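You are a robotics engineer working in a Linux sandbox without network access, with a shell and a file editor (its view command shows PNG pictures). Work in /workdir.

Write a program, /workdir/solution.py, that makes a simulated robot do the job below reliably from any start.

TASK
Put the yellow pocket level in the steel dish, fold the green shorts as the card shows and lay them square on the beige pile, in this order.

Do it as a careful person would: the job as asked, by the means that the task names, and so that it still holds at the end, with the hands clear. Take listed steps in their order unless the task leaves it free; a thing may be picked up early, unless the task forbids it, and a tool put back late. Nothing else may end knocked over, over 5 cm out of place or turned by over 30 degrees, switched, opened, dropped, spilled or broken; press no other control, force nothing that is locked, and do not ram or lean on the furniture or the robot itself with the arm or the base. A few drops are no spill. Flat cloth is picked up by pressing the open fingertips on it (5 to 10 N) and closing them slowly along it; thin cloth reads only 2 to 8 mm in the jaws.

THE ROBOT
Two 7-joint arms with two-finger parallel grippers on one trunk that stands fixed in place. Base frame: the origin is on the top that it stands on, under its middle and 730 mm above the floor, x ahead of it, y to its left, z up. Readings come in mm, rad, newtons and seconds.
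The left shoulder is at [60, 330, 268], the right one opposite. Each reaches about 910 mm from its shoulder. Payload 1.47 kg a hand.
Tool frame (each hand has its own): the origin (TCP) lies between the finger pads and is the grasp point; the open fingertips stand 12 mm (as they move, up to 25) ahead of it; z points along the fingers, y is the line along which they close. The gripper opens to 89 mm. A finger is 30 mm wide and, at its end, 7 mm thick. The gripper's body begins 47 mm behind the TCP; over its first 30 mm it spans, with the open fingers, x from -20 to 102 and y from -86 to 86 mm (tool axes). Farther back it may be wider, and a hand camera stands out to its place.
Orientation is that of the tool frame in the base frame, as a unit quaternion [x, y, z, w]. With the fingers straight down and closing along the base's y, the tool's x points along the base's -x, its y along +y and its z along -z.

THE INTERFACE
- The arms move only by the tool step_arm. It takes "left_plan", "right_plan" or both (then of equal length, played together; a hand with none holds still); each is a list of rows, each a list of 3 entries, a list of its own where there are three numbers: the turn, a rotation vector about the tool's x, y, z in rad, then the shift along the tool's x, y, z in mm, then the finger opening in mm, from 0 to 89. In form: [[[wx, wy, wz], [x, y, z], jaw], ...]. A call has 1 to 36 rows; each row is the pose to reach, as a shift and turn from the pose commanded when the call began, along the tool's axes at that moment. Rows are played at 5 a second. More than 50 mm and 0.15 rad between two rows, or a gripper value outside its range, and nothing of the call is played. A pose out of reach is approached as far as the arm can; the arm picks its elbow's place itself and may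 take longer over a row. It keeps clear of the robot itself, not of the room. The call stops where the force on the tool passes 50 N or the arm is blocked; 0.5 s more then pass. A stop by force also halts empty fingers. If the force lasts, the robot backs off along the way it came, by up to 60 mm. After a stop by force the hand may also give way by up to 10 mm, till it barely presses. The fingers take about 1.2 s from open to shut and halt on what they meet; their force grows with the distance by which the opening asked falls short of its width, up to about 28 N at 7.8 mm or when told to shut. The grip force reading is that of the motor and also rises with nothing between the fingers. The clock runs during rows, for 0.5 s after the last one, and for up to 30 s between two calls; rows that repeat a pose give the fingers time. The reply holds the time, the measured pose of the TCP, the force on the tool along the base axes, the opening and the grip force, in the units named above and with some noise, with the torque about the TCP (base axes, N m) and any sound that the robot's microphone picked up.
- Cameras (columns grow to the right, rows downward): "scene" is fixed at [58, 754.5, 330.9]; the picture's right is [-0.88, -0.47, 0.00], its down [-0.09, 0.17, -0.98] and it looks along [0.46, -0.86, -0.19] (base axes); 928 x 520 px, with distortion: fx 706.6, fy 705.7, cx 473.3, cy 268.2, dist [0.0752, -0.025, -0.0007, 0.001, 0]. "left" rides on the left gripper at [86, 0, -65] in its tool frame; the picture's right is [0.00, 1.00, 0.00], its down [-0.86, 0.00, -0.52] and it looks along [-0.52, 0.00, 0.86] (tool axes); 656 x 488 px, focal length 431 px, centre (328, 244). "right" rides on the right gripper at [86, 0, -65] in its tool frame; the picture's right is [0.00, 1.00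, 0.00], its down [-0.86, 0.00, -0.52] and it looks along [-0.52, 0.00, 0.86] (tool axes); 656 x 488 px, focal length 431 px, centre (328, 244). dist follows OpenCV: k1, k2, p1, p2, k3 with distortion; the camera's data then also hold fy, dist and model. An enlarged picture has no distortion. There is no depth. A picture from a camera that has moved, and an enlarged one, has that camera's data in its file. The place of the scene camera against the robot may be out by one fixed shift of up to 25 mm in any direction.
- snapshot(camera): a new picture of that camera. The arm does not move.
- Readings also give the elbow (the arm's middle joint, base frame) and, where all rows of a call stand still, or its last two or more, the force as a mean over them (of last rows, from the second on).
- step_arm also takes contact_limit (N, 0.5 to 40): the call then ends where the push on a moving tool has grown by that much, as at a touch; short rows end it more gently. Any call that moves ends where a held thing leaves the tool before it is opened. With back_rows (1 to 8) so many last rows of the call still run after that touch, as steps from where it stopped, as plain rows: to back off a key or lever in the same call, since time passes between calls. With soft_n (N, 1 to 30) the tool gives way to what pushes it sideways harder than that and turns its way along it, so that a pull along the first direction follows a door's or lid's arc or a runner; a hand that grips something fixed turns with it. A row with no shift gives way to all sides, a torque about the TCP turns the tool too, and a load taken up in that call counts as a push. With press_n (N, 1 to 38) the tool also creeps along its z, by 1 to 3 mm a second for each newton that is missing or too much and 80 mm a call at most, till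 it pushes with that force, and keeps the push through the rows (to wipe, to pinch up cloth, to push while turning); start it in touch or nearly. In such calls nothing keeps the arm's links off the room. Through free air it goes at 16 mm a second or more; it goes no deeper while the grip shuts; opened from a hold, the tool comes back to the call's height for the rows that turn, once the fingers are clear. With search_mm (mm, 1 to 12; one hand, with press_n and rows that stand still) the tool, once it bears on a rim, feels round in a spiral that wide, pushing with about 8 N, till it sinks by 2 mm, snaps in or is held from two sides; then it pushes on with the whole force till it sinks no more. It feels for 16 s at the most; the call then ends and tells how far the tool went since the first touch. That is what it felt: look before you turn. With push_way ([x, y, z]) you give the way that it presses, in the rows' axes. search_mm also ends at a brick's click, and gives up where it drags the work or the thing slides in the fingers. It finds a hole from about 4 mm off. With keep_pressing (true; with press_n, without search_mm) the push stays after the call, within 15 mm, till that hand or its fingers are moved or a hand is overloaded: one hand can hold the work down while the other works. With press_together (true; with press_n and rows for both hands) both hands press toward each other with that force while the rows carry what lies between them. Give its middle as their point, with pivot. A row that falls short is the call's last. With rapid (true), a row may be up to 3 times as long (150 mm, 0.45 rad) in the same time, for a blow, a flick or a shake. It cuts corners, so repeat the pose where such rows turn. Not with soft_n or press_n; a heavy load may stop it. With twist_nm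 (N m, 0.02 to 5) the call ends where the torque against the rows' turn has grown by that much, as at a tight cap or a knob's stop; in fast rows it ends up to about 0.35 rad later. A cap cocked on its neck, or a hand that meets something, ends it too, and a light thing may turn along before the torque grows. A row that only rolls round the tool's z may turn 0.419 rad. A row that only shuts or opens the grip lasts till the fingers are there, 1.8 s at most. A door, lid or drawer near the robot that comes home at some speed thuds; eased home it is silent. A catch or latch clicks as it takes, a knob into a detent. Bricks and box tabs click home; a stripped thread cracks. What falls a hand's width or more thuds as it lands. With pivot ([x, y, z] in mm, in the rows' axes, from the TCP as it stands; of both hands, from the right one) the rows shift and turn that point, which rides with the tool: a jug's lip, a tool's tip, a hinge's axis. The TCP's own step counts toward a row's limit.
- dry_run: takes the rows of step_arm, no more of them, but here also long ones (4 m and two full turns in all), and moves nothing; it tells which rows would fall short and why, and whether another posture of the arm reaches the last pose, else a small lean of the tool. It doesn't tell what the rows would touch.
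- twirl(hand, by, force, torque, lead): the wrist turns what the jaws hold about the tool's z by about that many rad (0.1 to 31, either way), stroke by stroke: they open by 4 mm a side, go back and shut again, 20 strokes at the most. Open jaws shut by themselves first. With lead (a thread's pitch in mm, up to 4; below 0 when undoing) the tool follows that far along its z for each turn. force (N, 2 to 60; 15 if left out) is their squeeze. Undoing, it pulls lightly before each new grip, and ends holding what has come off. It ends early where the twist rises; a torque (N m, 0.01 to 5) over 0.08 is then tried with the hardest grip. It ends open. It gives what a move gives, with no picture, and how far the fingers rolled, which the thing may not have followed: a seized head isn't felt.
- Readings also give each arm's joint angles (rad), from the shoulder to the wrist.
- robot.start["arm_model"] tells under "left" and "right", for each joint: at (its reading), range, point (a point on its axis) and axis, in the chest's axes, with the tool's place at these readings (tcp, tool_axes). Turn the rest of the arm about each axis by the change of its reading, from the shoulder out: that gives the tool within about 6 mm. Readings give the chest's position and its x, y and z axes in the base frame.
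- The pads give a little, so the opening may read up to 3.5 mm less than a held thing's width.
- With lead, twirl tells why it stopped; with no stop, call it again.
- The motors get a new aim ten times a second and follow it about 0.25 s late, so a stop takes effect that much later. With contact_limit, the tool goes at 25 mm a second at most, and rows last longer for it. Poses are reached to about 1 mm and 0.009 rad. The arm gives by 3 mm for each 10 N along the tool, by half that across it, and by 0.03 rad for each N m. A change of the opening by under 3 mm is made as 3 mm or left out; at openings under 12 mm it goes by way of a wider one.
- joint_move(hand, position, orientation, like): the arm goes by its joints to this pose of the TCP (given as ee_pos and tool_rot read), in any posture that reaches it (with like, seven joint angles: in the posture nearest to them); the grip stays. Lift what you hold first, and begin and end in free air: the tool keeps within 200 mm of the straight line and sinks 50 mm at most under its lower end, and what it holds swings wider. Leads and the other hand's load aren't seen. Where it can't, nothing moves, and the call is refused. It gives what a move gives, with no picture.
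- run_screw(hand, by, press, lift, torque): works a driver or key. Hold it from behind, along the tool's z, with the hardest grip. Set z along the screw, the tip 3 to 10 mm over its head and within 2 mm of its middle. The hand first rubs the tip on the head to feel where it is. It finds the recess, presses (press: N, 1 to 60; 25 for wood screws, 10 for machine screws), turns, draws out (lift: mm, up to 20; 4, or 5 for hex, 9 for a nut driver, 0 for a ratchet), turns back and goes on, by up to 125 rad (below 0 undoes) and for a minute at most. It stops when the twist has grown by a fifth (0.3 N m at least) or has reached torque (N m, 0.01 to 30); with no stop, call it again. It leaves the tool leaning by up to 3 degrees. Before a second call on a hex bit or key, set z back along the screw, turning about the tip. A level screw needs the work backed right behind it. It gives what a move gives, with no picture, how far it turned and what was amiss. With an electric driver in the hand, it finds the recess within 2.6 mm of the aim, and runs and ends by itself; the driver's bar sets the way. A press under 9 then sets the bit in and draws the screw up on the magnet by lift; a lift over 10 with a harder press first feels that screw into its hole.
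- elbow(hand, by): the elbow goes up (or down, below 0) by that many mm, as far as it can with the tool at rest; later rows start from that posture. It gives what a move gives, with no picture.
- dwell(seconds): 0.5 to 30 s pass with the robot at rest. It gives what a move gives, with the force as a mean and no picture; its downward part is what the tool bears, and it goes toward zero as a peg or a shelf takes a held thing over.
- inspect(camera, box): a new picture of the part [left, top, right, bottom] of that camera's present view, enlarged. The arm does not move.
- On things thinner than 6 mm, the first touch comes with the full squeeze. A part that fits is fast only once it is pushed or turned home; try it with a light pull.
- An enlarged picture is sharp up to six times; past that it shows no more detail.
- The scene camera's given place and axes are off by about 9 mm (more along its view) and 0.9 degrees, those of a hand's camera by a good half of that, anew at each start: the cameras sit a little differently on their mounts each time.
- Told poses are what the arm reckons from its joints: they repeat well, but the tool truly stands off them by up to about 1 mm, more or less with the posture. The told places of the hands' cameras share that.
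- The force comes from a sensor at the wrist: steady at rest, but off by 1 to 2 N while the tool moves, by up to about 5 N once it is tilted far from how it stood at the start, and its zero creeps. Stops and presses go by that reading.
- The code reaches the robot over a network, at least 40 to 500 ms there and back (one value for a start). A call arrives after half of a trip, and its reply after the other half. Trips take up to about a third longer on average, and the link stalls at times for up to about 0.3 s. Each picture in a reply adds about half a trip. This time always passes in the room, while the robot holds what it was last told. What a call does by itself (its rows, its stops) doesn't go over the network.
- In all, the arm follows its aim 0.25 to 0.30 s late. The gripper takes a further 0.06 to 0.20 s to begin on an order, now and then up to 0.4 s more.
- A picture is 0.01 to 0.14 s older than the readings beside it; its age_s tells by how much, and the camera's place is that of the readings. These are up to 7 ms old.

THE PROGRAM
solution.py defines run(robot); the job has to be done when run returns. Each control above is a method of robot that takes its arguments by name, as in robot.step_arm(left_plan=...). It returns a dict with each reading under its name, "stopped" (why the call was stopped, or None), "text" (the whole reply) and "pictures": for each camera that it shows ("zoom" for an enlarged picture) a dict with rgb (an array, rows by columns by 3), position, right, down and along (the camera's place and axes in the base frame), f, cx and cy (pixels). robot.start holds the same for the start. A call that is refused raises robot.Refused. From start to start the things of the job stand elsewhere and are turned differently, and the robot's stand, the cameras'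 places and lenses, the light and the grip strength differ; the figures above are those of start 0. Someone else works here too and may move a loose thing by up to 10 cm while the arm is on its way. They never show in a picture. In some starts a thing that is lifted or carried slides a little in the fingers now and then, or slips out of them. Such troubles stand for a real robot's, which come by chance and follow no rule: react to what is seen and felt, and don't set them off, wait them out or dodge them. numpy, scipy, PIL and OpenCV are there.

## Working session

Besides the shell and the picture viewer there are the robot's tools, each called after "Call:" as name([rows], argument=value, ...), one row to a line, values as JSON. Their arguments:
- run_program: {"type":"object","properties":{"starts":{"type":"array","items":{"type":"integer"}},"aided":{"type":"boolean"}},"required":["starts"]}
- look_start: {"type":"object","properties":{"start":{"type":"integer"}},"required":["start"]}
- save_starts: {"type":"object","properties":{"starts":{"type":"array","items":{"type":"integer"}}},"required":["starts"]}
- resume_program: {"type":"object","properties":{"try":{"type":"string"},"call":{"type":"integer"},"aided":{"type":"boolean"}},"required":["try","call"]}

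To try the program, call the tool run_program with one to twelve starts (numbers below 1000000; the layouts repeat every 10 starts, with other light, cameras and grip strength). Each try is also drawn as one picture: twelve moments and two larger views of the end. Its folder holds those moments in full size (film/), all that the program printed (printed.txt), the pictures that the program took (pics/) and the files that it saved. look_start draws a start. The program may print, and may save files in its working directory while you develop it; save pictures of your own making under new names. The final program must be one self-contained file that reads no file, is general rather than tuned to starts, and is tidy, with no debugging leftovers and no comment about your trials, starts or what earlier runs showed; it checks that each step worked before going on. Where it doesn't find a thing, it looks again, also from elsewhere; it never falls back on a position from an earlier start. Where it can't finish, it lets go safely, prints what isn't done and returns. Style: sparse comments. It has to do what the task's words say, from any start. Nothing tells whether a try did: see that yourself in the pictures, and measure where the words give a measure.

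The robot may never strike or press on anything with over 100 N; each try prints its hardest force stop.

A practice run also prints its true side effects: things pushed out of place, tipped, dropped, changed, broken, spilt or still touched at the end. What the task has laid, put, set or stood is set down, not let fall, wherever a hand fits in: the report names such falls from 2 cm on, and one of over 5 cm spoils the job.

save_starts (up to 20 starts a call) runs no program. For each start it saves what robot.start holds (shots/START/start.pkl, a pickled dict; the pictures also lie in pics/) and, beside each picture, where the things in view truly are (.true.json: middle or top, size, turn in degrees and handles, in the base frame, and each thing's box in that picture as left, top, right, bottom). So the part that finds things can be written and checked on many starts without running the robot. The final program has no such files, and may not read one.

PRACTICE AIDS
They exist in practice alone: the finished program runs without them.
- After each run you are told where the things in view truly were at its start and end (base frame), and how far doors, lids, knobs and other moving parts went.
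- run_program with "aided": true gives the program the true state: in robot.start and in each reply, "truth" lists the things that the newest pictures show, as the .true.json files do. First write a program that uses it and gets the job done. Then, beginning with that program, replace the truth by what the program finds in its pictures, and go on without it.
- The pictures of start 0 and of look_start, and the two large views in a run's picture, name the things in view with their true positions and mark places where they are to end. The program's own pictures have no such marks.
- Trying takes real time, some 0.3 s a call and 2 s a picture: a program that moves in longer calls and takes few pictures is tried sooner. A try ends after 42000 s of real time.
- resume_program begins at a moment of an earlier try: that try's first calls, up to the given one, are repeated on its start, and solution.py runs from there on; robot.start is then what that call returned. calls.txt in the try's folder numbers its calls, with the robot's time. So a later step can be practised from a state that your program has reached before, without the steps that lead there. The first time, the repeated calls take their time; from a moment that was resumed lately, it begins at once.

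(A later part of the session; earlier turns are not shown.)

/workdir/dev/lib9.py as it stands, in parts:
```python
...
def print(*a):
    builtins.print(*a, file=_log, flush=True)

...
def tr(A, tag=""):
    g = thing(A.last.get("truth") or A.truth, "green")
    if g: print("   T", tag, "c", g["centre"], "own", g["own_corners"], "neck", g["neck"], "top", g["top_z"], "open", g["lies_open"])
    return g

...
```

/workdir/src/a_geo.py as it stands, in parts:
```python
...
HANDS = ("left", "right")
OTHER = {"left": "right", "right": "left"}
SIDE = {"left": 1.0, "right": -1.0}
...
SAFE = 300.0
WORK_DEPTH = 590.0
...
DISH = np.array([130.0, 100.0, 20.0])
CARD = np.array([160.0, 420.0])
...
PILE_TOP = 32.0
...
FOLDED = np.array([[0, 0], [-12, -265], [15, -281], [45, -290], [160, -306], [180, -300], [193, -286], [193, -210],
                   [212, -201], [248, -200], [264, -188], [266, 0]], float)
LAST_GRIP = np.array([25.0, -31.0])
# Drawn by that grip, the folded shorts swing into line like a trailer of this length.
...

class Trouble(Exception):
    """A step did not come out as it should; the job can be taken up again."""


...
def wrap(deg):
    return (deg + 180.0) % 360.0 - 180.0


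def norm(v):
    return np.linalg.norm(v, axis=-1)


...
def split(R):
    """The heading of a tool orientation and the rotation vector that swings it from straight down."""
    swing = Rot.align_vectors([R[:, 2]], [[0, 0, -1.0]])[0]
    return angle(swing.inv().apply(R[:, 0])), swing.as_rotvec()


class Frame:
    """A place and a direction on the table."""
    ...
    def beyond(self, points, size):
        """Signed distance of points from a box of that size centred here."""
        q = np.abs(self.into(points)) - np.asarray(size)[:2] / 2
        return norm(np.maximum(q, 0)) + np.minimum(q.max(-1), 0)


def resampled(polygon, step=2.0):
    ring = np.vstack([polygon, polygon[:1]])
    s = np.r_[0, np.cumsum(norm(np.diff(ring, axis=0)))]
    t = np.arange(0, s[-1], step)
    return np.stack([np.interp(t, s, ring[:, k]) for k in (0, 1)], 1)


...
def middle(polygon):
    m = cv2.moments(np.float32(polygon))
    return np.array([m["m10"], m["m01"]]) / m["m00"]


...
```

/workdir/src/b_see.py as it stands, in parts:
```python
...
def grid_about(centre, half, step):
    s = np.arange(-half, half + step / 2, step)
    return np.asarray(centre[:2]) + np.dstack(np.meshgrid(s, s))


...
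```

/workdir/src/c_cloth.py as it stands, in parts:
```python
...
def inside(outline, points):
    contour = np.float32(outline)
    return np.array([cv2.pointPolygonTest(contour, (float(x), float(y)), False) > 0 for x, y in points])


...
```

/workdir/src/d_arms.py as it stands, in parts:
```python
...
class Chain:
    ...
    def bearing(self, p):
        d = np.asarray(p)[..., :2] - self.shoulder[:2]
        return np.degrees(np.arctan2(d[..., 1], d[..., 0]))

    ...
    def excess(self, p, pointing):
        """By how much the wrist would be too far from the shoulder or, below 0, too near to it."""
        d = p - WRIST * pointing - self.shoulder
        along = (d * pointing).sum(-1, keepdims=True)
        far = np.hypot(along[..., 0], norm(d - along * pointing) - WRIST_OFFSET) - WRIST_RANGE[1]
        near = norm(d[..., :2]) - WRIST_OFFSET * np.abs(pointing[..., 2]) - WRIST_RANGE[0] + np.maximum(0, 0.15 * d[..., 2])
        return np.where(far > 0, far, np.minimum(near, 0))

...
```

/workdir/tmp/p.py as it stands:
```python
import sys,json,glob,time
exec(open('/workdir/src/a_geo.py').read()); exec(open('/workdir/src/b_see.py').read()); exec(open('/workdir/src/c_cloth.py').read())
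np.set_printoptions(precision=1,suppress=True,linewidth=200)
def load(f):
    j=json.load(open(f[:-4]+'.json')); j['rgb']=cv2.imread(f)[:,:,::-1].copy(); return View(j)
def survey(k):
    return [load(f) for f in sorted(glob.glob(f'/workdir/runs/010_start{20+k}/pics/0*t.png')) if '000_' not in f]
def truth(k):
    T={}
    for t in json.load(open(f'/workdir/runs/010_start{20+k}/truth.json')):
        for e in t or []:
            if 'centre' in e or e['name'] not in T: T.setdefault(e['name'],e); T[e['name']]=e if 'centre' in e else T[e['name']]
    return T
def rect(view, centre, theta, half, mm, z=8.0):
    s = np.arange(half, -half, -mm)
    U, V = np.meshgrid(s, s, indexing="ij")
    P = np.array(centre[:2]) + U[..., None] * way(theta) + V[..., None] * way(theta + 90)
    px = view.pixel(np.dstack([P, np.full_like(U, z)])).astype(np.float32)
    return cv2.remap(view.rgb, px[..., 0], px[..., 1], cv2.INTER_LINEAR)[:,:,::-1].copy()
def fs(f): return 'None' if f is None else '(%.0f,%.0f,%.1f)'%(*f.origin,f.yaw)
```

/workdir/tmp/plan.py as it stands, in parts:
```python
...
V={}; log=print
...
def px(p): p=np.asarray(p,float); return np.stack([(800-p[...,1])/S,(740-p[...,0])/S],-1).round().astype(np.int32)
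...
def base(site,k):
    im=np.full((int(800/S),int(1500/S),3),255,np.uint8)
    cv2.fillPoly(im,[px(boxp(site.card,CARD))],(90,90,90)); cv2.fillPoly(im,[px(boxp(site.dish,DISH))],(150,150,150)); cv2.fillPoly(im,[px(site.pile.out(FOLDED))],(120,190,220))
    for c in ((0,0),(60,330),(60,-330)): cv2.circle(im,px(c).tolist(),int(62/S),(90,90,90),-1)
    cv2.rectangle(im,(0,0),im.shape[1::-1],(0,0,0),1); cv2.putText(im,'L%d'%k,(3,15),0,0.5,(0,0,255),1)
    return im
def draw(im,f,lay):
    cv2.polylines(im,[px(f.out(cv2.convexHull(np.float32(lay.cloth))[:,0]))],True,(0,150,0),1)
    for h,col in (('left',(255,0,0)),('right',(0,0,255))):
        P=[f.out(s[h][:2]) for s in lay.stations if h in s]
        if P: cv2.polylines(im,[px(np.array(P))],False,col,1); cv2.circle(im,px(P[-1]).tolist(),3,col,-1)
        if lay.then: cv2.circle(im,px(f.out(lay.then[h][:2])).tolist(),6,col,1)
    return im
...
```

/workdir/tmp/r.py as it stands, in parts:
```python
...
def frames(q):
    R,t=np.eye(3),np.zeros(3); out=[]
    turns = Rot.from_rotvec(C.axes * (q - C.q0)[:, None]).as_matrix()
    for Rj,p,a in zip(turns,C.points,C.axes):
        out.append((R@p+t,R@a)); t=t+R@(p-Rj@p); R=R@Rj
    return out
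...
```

View /workdir/tmp/a.png

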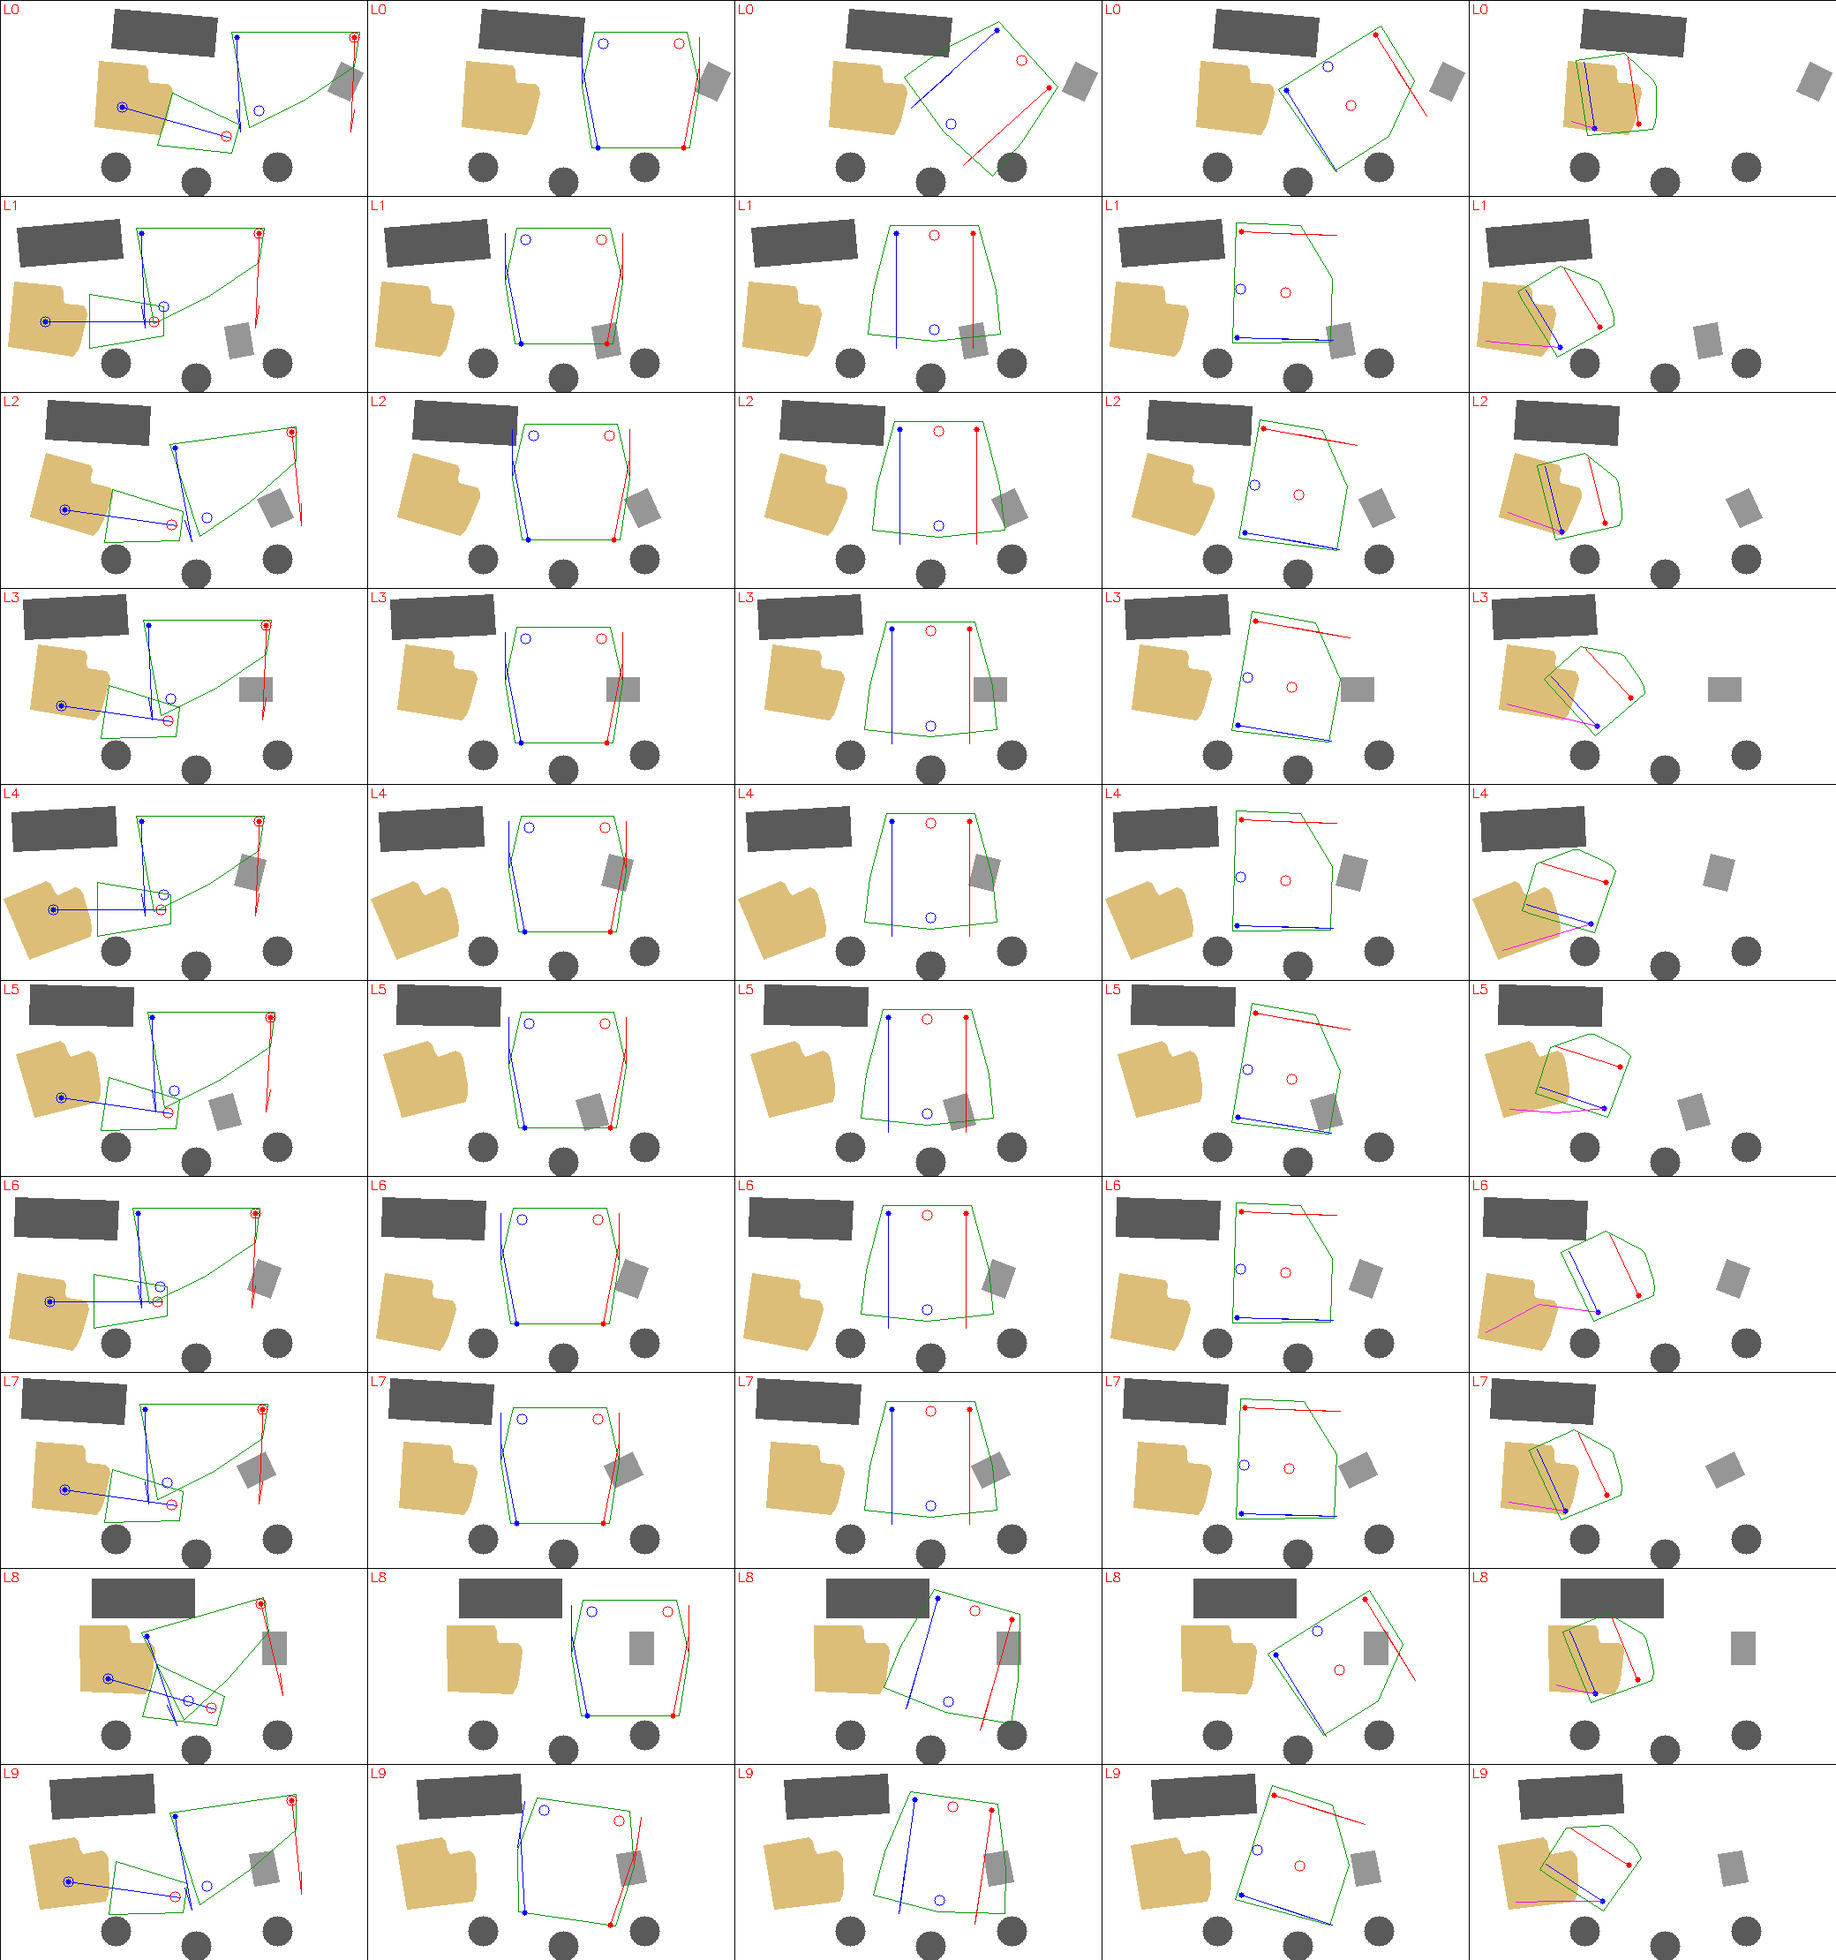

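```bash
cd /workdir; cat > src/e_site.py <<'E'


# Room to work

# In a frame of its own: the hands' stations as (x, y, z, heading), the table that the cloth sweeps, and the next grips.
Lay = namedtuple("Lay", "stations cloth then")


def both(x, span, z):
    return {"left": (x, span / 2, z, -90), "right": (x, -span / 2, z, 90)}


def trail_lay(hand):
    s = SIDE[hand]
    stations = [{hand: (0, -s * 130, 650, -s * 90)}, {hand: (0, s * 330, 300, -s * 90)}]
    return Lay(stations, [(-60, -s * 150), (60, -s * 150), (110, s * 150), (-110, s * 150)],
               {**stations[-1], OTHER[hand]: (0, -s * 110, 30, s * 90)})


def diagonal_lay(hand, span=480):
    s = SIDE[hand]
    stations = [both(-295, span, 520), both(-385, min(span, 450), 500), both(-55, span, 260), both(0, span, 75)]
    return Lay(stations, [(20, s * 260), (-370, s * 190), (-260, -s * 30), (-120, -s * 240), (20, -s * 260)],
               {**stations[-1], hand: (-300, s * 150, 30, 0)})


def hem_lay(span=480):
    stations = [both(260, span, 540), both(450, span, 505), both(330, span, 435), both(0, min(span, 350), 90)]
    return Lay(stations, [(470, 190), (250, 240), (0, 200), (0, -200), (250, -240), (470, -190)], both(425, 310, 30))


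def waist_lay(far, span=315):
    stations = [both(-250, span, 560), both(-460, span, 505), both(-445, span, 478), both(0, span, 34)]
    return Lay(stations, [(30, 178), (-200, 240), (-410, 245), (-435, 0), (-410, -245), (-200, -240), (30, -178)],
               {far: (-8, 0, 30, -SIDE[far] * 180), OTHER[far]: (-395, 0, 30, 0)})


def centre_lay(far, span=430):
    ramp = V.get("ramp", 100)  #dev
    stations = [{far: (span / 2, y, z - drop, -SIDE[far] * 180), OTHER[far]: (-span / 2, y, z, 0)}
                for y, z, drop in ((-150, 380, 60), (-250 - ramp, 345, 80), (-240, 285, 80), (0, 34, 0))]
    return Lay(stations, [(-240, 20), (-220, -240 - ramp), (40, -240 - ramp), (250, -240), (250, 20)],
               {"left": (-18, -6, 30, 90), "right": (-25, -190, 30, 90)})


def half_lay(right=(17, -210)):
    """Ends with the shorts on the outline FOLDED, and with the right hand at `right`."""
    stations = [{"left": (25 + x, -31, z, 90), "right": (right[0] + x, right[1], z, 90)}
                for x, z in ((200, 330), (275, 310), (262, 268), (25, 62), (0, 44))]
    return Lay(stations, [*FOLDED, (310, -200), (310, 0)], {"left": (120, 0, 30, 0)})


def over(value, limit, scale):
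    return (np.maximum(value - limit, 0) / scale) ** 2


def filled(polygon, step=60):
    hull = cv2.convexHull(np.float32(polygon))[:, 0]
    grid = grid_about(middle(hull), 420, step).reshape(-1, 2)
    return np.vstack([hull, resampled(hull, step), grid[inside(hull, grid)]])


def turned(vectors, yaws):
    c, s = np.cos(np.radians(yaws)), np.sin(np.radians(yaws))
    return np.stack([c * vectors[..., 0] - s * vectors[..., 1], s * vectors[..., 0] + c * vectors[..., 1]], -1)


def placed(origins, yaws, local):
    """Local points in each of many frames."""
    return origins[:, None] + turned(np.atleast_2d(local), yaws[:, None])


def dragged(yaws, grips, points, steps=6):
    """Origins and directions of the folded shorts as they trail behind a grip that is drawn through the points."""
    lever = grips - DRAG_CENTRE
    pivot = lever / (norm(lever) ** 2 + DRAG_GYRATION ** 2)[:, None]
    track = [(points[0] - turned(grips, yaws), yaws)]
    for start, end in zip(points, points[1:]):
        shift = (end - start) / steps
        for k in range(1, steps + 1):
            arm = turned(pivot, yaws)
            yaws = yaws + np.degrees(arm[:, 0] * shift[:, 1] - arm[:, 1] * shift[:, 0])
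            track.append((start + k * shift - turned(grips, yaws), yaws))
    return track


class Site:
    """What stands on the table, and what it costs to bring cloth or hands near it."""

    def __init__(self, chain, card, dish, pile):
        self.chain, self.card, self.dish, self.pile = chain, card, dish, pile

    def off_pile(self, points):
        low, high = FOLDED.min(0), FOLDED.max(0)
        return Frame(self.pile.out((low + high) / 2), self.pile.yaw).beyond(points, high - low)

    def floor(self, xy):
        return PILE_TOP if self.off_pile(xy) < 30 else DISH[2] if self.dish.beyond(xy, DISH) < 35 else 0.0

    def hindrance(self, points, mind_pile=True):
        cost = over(-self.card.beyond(points, CARD), -15, 8) + over(points[..., 0], WORK_DEPTH + 70, 10)
        cost += over(-self.dish.beyond(points, DISH), -15, 25) + mind_pile * over(-self.off_pile(points), 0, 50)
        cost += over(-points[..., 1], max(370, 70 - self.dish.origin[1]), 25)
        for post in (np.zeros(2), *(chain.shoulder[:2] for chain in self.chain.values())):
            cost += over(-norm(points - post), -70, 20)
        return cost.max(-1) + 3 * cost.mean(-1)

    def effort(self, origins, yaws, station):
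        places = {hand: placed(origins, yaws, entry)[:, 0] for hand, entry in station.items()}
        cost = np.zeros(len(origins))
        for hand, (_, _, z, heading) in station.items():
            chain, xy = self.chain[hand], places[hand]
            out = xy - chain.shoulder[:2]
            reach = norm(out) + 1e-6
            p = np.c_[xy, np.full(len(xy), z)]
            upright = chain.excess(p, np.array([0, 0, -1.0]))
            lean = np.sign(upright) * np.radians(18 + z / 25)
            leaning = chain.excess(p, np.c_[out * (np.sin(lean) / reach)[:, None], -np.cos(lean)])
            cost += over(np.abs(upright), 0, 25 + z / 5)
            cost += over(leaning * np.sign(upright), 0, 6)
            cost += over(xy[:, 0], WORK_DEPTH, 5) + over(-xy[:, 0], -60, 6) + over(-reach, -140, 6)
            cost += over(-norm(xy), -130, 6)
            cost += over(np.abs(yaws + heading - chain.bearing(xy)), 160, 2)
            if z < SAFE:
                cost += over(-self.card.beyond(xy, CARD), -75, 6)
            if z < 40:
                cost += over(-self.dish.beyond(xy, DISH), -70, 8) + over(-self.off_pile(xy), -45, 15)
            if OTHER[hand] in places:
                other = places[OTHER[hand]] - chain.shoulder[:2]
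                nearest = np.clip((other * out).sum(1) / reach ** 2, 0, 1)[:, None] * out
                cost += over(-norm(other - nearest), -175, 8)
        return cost

    def cost(self, lay, origins, yaws):
        return (sum(self.effort(origins, yaws, station) for station in (*lay.stations, lay.then))
                + self.hindrance(placed(origins, yaws, filled(lay.cloth))))

    def place(self, lay):
        """The cost and the frame where a lay has most room."""
        x, y, yaws = np.mgrid[80:WORK_DEPTH + 1:15, -480:400:15, -48:49:8].reshape(3, -1)
        origins = np.c_[x, y]
        keep = np.argsort(self.effort(origins, yaws, lay.then) + self.effort(origins, yaws, lay.stations[-1])
                          + self.effort(origins, yaws, lay.stations[1]))[:5000]
        cost = self.cost(lay, origins[keep], yaws[keep]) + (yaws[keep] / 40) ** 2
        best = keep[np.argmin(cost)]
        log("   place", origins[best], yaws[best], "cost %.1f" % cost.min())  #dev
        return cost.min(), Frame(origins[best], yaws[best])

    def drag_cost(self, track):
        cost = np.max([self.hindrance(placed(*state, filled(FOLDED)), False) for state in track[::2]], axis=0)
        return cost + (sum(np.abs(b[1] - a[1]) for a, b in zip(track, track[1:])) / 12) ** 2

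    def landing(self):
        """Where the last fold is laid down, so that one pull brings it square onto the pile."""
        rng, count = np.random.default_rng(0), 3000
        grips = np.c_[rng.uniform(*DRAG_GRIPS, count), np.full(count, -DRAG_INSET)]
        points = [self.pile.out(grips)]
        lengths = rng.uniform(140, 300, count)
        for _ in range(2):
            pulls = np.radians(self.pile.yaw + rng.uniform(60, 150, count))
            points.append(points[-1] - lengths[:, None] * np.c_[np.cos(pulls), np.sin(pulls)])
        track = dragged(np.full(count, self.pile.yaw), grips, points)
        cost = self.drag_cost(track) + self.cost(half_lay(), *track[-1]) + lengths / 100
        best = np.argmin(cost)
        log("   landing", track[-1][0][best], "%.1f" % track[-1][1][best], "grip", grips[best], "cost %.1f" % cost[best])  #dev
        return Frame(track[-1][0][best], track[-1][1][best])

    def drag(self, start):
        """The grip on shorts that lie in the frame `start`, and their frames on the way onto the pile."""
        along, bend = (v.ravel() for v in np.meshgrid(np.linspace(*DRAG_GRIPS, 30), np.linspace(-0.3, 0.3, 25)))
        grips = np.c_[along, np.full(len(along), -DRAG_INSET)]
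        first, last = start.out(grips), self.pile.out(grips)
        via = (first + last) / 2 + bend[:, None] * turned(last - first, 90)
        track = dragged(np.full(len(via), start.yaw), grips, [first, via, last])
        best = np.argmin(self.drag_cost(track) + wrap(track[-1][1] - self.pile.yaw) ** 2 + (bend / 0.2) ** 2)
        log("   drag", start.origin, "%.1f" % start.yaw, "grip", grips[best], "bend %.2f" % bend[best], "yaws", np.array([s[1][best] for s in track[::3]]), "for %.1f" % self.pile.yaw)  #dev
        return grips[best], [Frame(origins[best], yaws[best]) for origins, yaws in track]
E
python3 - <<'E'
s=open('/workdir/src/a_geo.py').read()
a=s.index("LAST_GRIP"); b=s.index("\n\nclass Trouble")
s=s[:a]+'''# Where the folded shorts' weight rests and how widely, and where along their left edge they may be gripped.
DRAG_CENTRE, DRAG_GYRATION = np.array([112.0, -125.0]), 150.0
DRAG_GRIPS, DRAG_INSET = (40.0, 170.0), 22.0
'''+s[b:]
open('/workdir/src/a_geo.py','w').write(s)
s=open('/workdir/tmp/plan.py').read()
s=s[:s.index("rows=[]")]+'''
src=open('/workdir/src/e_site.py').read().split('\\n')
over0=over
def why(site,lay,f):
    global over
    rec={}
    def over(v,l,s):
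        r=over0(v,l,s); key=(sys._getframe(1).f_lineno,l,s); rec[key]=rec.get(key,0)+float(np.max(r)); return r
    site.cost(lay,f.origin[None],np.array([f.yaw])); over=over0
    print('      ',['%.0f %s (%s,%s)'%(v,src[k[0]-1].strip()[12:40],k[1],k[2]) for k,v in rec.items() if v>2.5])
rows=[]
for k in [int(a) for a in sys.argv[1]]:
    site=Site(chain,*[Frame(*f) for f in sites[k]]); row=[]; t0=time.time(); print('L',k)
    im=base(site,k)
    for lay in (trail_lay('left'),diagonal_lay('left')):
        f=site.place(lay)[1]; why(site,lay,f); draw(im,f,lay)
    row.append(im)
    f=site.place(hem_lay())[1]; why(site,hem_lay(),f); row.append(draw(base(site,k),f,hem_lay()))
    opts={h:[site.place(l(h)) for l in (waist_lay,centre_lay)] for h in HANDS}
    far=min(opts,key=lambda h:opts[h][0][0]+opts[h][1][0]); print('   far',far)
    for (c,f),l in zip(opts[far],(waist_lay,centre_lay)):
        why(site,l(far),f); row.append(draw(base(site,k),f,l(far)))
    f=site.landing(); why(site,half_lay(),f); im=draw(base(site,k),f,half_lay()); g,tr=site.drag(f)
    cv2.polylines(im,[px(np.array([t.out(g) for t in tr]))],False,(255,0,255),1)
    for t in tr[4::4]: cv2.polylines(im,[px(t.out(FOLDED))],True,(200,200,0),1)
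    row.append(im)
    rows.append(np.hstack(row)); print('   time %.1f'%(time.time()-t0))
cv2.imwrite('/workdir/tmp/a.png',np.vstack(rows))
'''
s=s.replace("S=3.6","S=4.1")
open('/workdir/tmp/plan.py','w').write(s)
E
python3 tmp/plan.py 0123456789 | grep -v "^ *\[\]"
```

```text
L 0
   place [155. -15.] -16.0 cost 0.7
   place [ 515. -210.] 16.0 cost 1.6
   place [ 140. -315.] 0.0 cost 2.7
   place [ 515. -300.] -32.0 cost 36.7
   place [260.   0.] 24.0 cost 175.9
   place [ 500. -345.] -40.0 cost 19.9
   place [455. -90.] -48.0 cost 9.5
   far right
       ['5 (xy[:, 0], WORK_DEPTH, 5) +  (590.0,5)', '5 (xy[:, 0], WORK_DEPTH, 5) +  (-60,6)', '4 (np.abs(upright), 0, 25 + z  (0,31.8)', '4 (-norm(points - post), -70,  (-70,20)']
       ['3 (xy[:, 0], WORK_DEPTH, 5) +  (590.0,5)']
   landing [110.   96.2] -10.7 grip [149.6 -22. ] cost 2.6Traceback (most recent call last):
  File "/workdir/tmp/plan.py", line 54, in <module>
    f=site.landing(); why(site,half_lay(),f); im=draw(base(site,k),f,half_lay()); g,tr=site.drag(f)
                                                 ~~~~^^^^^^^^^^^^^^^^^^^^^^^^^^^
  File "/workdir/tmp/plan.py", line 30, in draw
    if lay.then: cv2.circle(im,px(f.out(lay.then[h][:2])).tolist(),6,col,1)
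                                        ~~~~~~~~^^^
KeyError: 'right'
```

View /workdir/tmp/a.png

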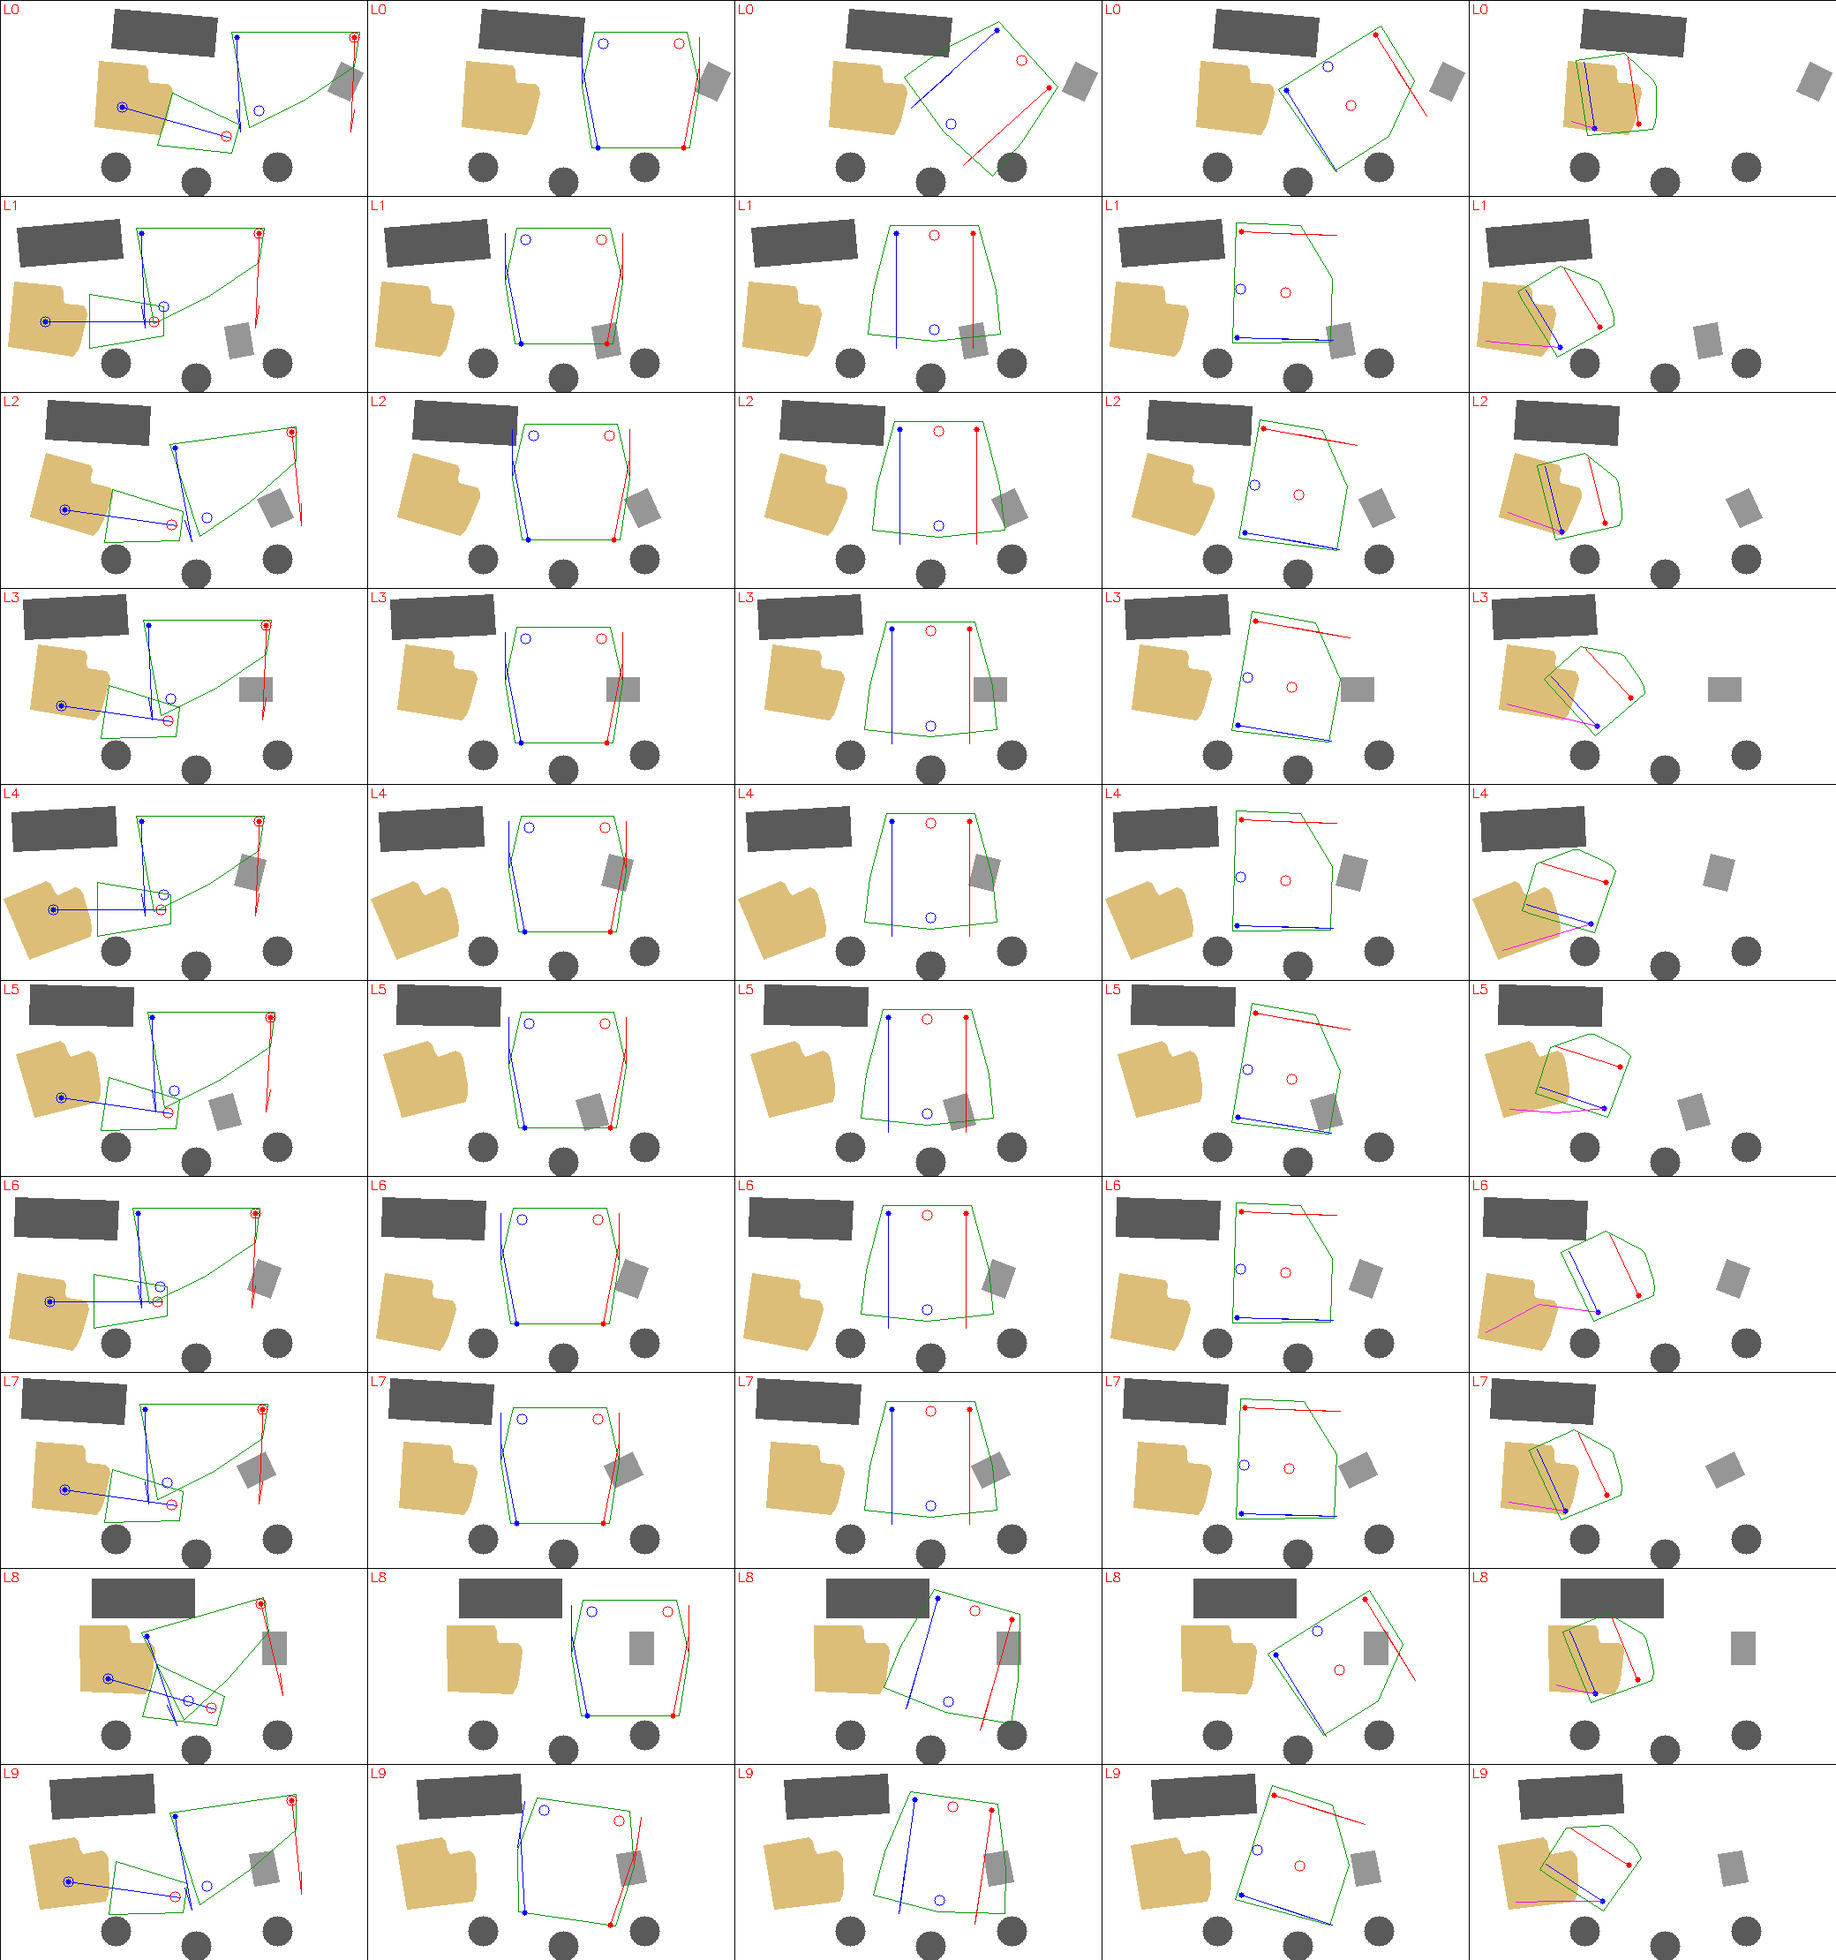

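```bash
cd /workdir; sed -i 's/if lay.then: cv2/if h in lay.then: cv2/' tmp/plan.py; sed -i 's/src\[k\[0\]-1\].strip()\[12:40\]/src[k[0]-1].strip()[12:30]/' tmp/plan.py; python3 tmp/plan.py 0123456789 | grep -v "^ *\[\]"
```

```text
L 0
   place [155. -15.] -16.0 cost 0.7
   place [ 515. -210.] 16.0 cost 1.6
   place [ 140. -315.] 0.0 cost 2.7
   place [ 515. -300.] -32.0 cost 36.7
   place [260.   0.] 24.0 cost 175.9
   place [ 500. -345.] -40.0 cost 19.9
   place [455. -90.] -48.0 cost 9.5
   far right
       ['5 (xy[:, 0], WORK_DE (590.0,5)', '5 (xy[:, 0], WORK_DE (-60,6)', '4 (np.abs(upright),  (0,31.8)', '4 (-norm(points - po (-70,20)']
       ['3 (xy[:, 0], WORK_DE (590.0,5)']
   landing [110.   96.2] -10.7 grip [149.6 -22. ] cost 2.6
   drag [110.   96.2] -10.7 grip [147.6 -22. ] bend 0.02 yaws [-10.7  -7.4  -5.   -4.6  -4.3] for -4.2
   time 2.1
L 1
   place [230. 285.] 0.0 cost 0.0
   place [ 590. -105.] 0.0 cost 0.0
   place [110. -15.] 0.0 cost 4.5
       ['3 (-self.dish.beyond (-15,25)']
   place [560.  60.] 8.0 cost 2.2
   place [320. 165.] 8.0 cost 4.5
   place [560.  60.] 8.0 cost 2.2
   place [380. 195.] -8.0 cost 3.8
   far right
       ['3 (np.abs(upright),  (0,31.8)']
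   landing [249.5 216. ] -5.7 grip [ 82.5 -22. ] cost 3.3
   drag [249.5 216. ] -5.7 grip [ 80.3 -22. ] bend 0.02 yaws [-5.7 -4.1 -3.2 -4.8 -5.8] for -5.4
   time 2.0
L 2
   place [215. 195.] -8.0 cost 0.1
   place [ 590. -135.] 0.0 cost 0.0
   place [110.  15.] -8.0 cost 1.0
   place [560. -45.] -8.0 cost 0.1
   place [365. 120.] 0.0 cost 5.6
   place [560. -45.] -8.0 cost 0.1
   place [380. 120.] -16.0 cost 4.3
   far right
       ['3 (-norm(xy), -130,  (-130,6)']
   landing [216.3 243.2] -19.0 grip [ 92.2 -22. ] cost 2.4
   drag [216.3 243.2] -19.0 grip [ 93.8 -22. ] bend 0.00 yaws [-19.  -17.1 -15.7 -14.7 -14.1] for -14.0
   time 2.1
L 3
   place [245. 210.] 0.0 cost 0.1
   place [590. -60.] 0.0 cost 0.0
   place [95. 15.] 8.0 cost 2.7
   place [590.  45.] 0.0 cost 2.1
   place [320. 165.] 8.0 cost 0.9
   place [590.  45.] 0.0 cost 2.1
   place [380. 180.] -8.0 cost 2.4
   far left
   landing [213.6 242.5] -5.3 grip [104.7 -22. ] cost 2.2
   drag [213.6 242.5] -5.3 grip [107.2 -22. ] bend 0.02 yaws [-5.3 -4.9 -4.6 -6.2 -7.3] for -7.2
   time 2.0
L 4
   place [230. 255.] 0.0 cost 0.0
   place [590.  15.] 0.0 cost 0.4
   place [110.  15.] 8.0 cost 3.5
   place [560.  90.] 8.0 cost 1.1
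   place [320. 165.] 8.0 cost 1.1
   place [560.  90.] 8.0 cost 1.1
   place [380. 180.] -8.0 cost 2.8
   far left
   landing [208.  181.8] 19.7 grip [122.3 -22. ] cost 2.9
   drag [208.  181.8] 19.7 grip [120.7 -22. ] bend 0.00 yaws [19.7 21.5 22.7 23.4 23.9] for 23.7
   time 2.1
L 5
   place [245. 225.] 0.0 cost 0.1
   place [ 590. -105.] 0.0 cost 0.0
   place [140. -30.] 0.0 cost 3.8
   place [575.  30.] 0.0 cost 2.5
   place [320. 150.] 8.0 cost 4.4
   place [575.  30.] 0.0 cost 2.5
   place [380. 180.] -8.0 cost 6.8
   far left
       ['3 (-self.dish.beyond (-15,25)']
   landing [199.2 237.3] 17.4 grip [140.3 -22. ] cost 2.6
   drag [199.2 237.3] 17.4 grip [138.6 -22. ] bend 0.00 yaws [17.4 17.2 17.  16.9 16.9] for 16.8
   time 2.1
L 6
   place [230. 270.] 0.0 cost 0.0
   place [590. -15.] 0.0 cost 0.0
   place [125.  15.] 0.0 cost 1.1
   place [590.  45.] 0.0 cost 0.0
   place [320. 165.] 8.0 cost 0.5
   place [590.  45.] 0.0 cost 0.0
   place [380. 180.] -8.0 cost 2.4
   far left
   landing [261.7 216.6] -3.3 grip [ 57.7 -22. ] cost 6.0
   drag [261.7 216.6] -3.3 grip [ 57.9 -22. ] bend -0.03 yaws [-3.3 -6.7 -8.8 -7.8 -7.2] for -8.0
   time 2.1
L 7
   place [245. 195.] 0.0 cost 0.1
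   place [590. -45.] 0.0 cost 0.0
   place [95. 15.] 8.0 cost 2.4
   place [575.  45.] 0.0 cost 1.1
   place [320. 165.] 8.0 cost 0.8
   place [575.  45.] 0.0 cost 1.1
   place [380. 180.] -8.0 cost 2.5
   far left
   landing [180.9 233.1] -2.0 grip [104.7 -22. ] cost 2.2
   drag [180.9 233.1] -2.0 grip [107.2 -22. ] bend 0.02 yaws [-2.  -1.7 -1.4 -2.9 -4. ] for -3.9
   time 2.2
L 8
   place [185.  30.] -8.0 cost 0.4
   place [515. -15.] 16.0 cost 1.8
   place [ 110. -270.] 8.0 cost 18.7
       ['12 (-points[..., 1],  (388.0,25)']
   place [530. -75.] 24.0 cost 22.3
   place [275.  15.] 24.0 cost 93.1
   place [ 530. -285.] -32.0 cost 47.5
   place [455. -75.] -48.0 cost 10.5
   far right
       ['22 (xy[:, 0], WORK_DE (590.0,5)', '16 (-self.dish.beyond (-70,8)', '3 (-self.dish.beyond (-15,25)', '7 (-points[..., 1],  (388.0,25)']
       ['3 (xy[:, 0], WORK_DE (590.0,5)', '3 (-self.dish.beyond (-15,25)']
   landing [153.2 104.1] 5.6 grip [131.8 -22. ] cost 2.0
   drag [153.2 104.1] 5.6 grip [134.1 -22. ] bend 0.02 yaws [5.6 4.6 3.8 1.8 0.2] for 0.4
   time 2.1
L 9
   place [245. 195.] 0.0 cost 0.1
   place [500.  45.] 16.0 cost 0.2
   place [ 95. -15.] 16.0 cost 6.3
       ['5 (xy[:, 0], WORK_DE (-60,6)']
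   place [560. -90.] -8.0 cost 3.3
   place [260. 195.] 24.0 cost 8.9
   place [560. -90.] -8.0 cost 3.3
   place [380. 120.] -16.0 cost 4.4
   far right
       ['3 (-self.dish.beyond (-15,25)']
       ['3 (-norm(xy), -130,  (-130,6)']
   landing [165.1 219.5] 14.6 grip [124.7 -22. ] cost 2.3
   drag [165.1 219.5] 14.6 grip [120.7 -22. ] bend -0.03 yaws [14.6 11.6  9.5  9.7  9.8] for 9.9
   time 2.2
```

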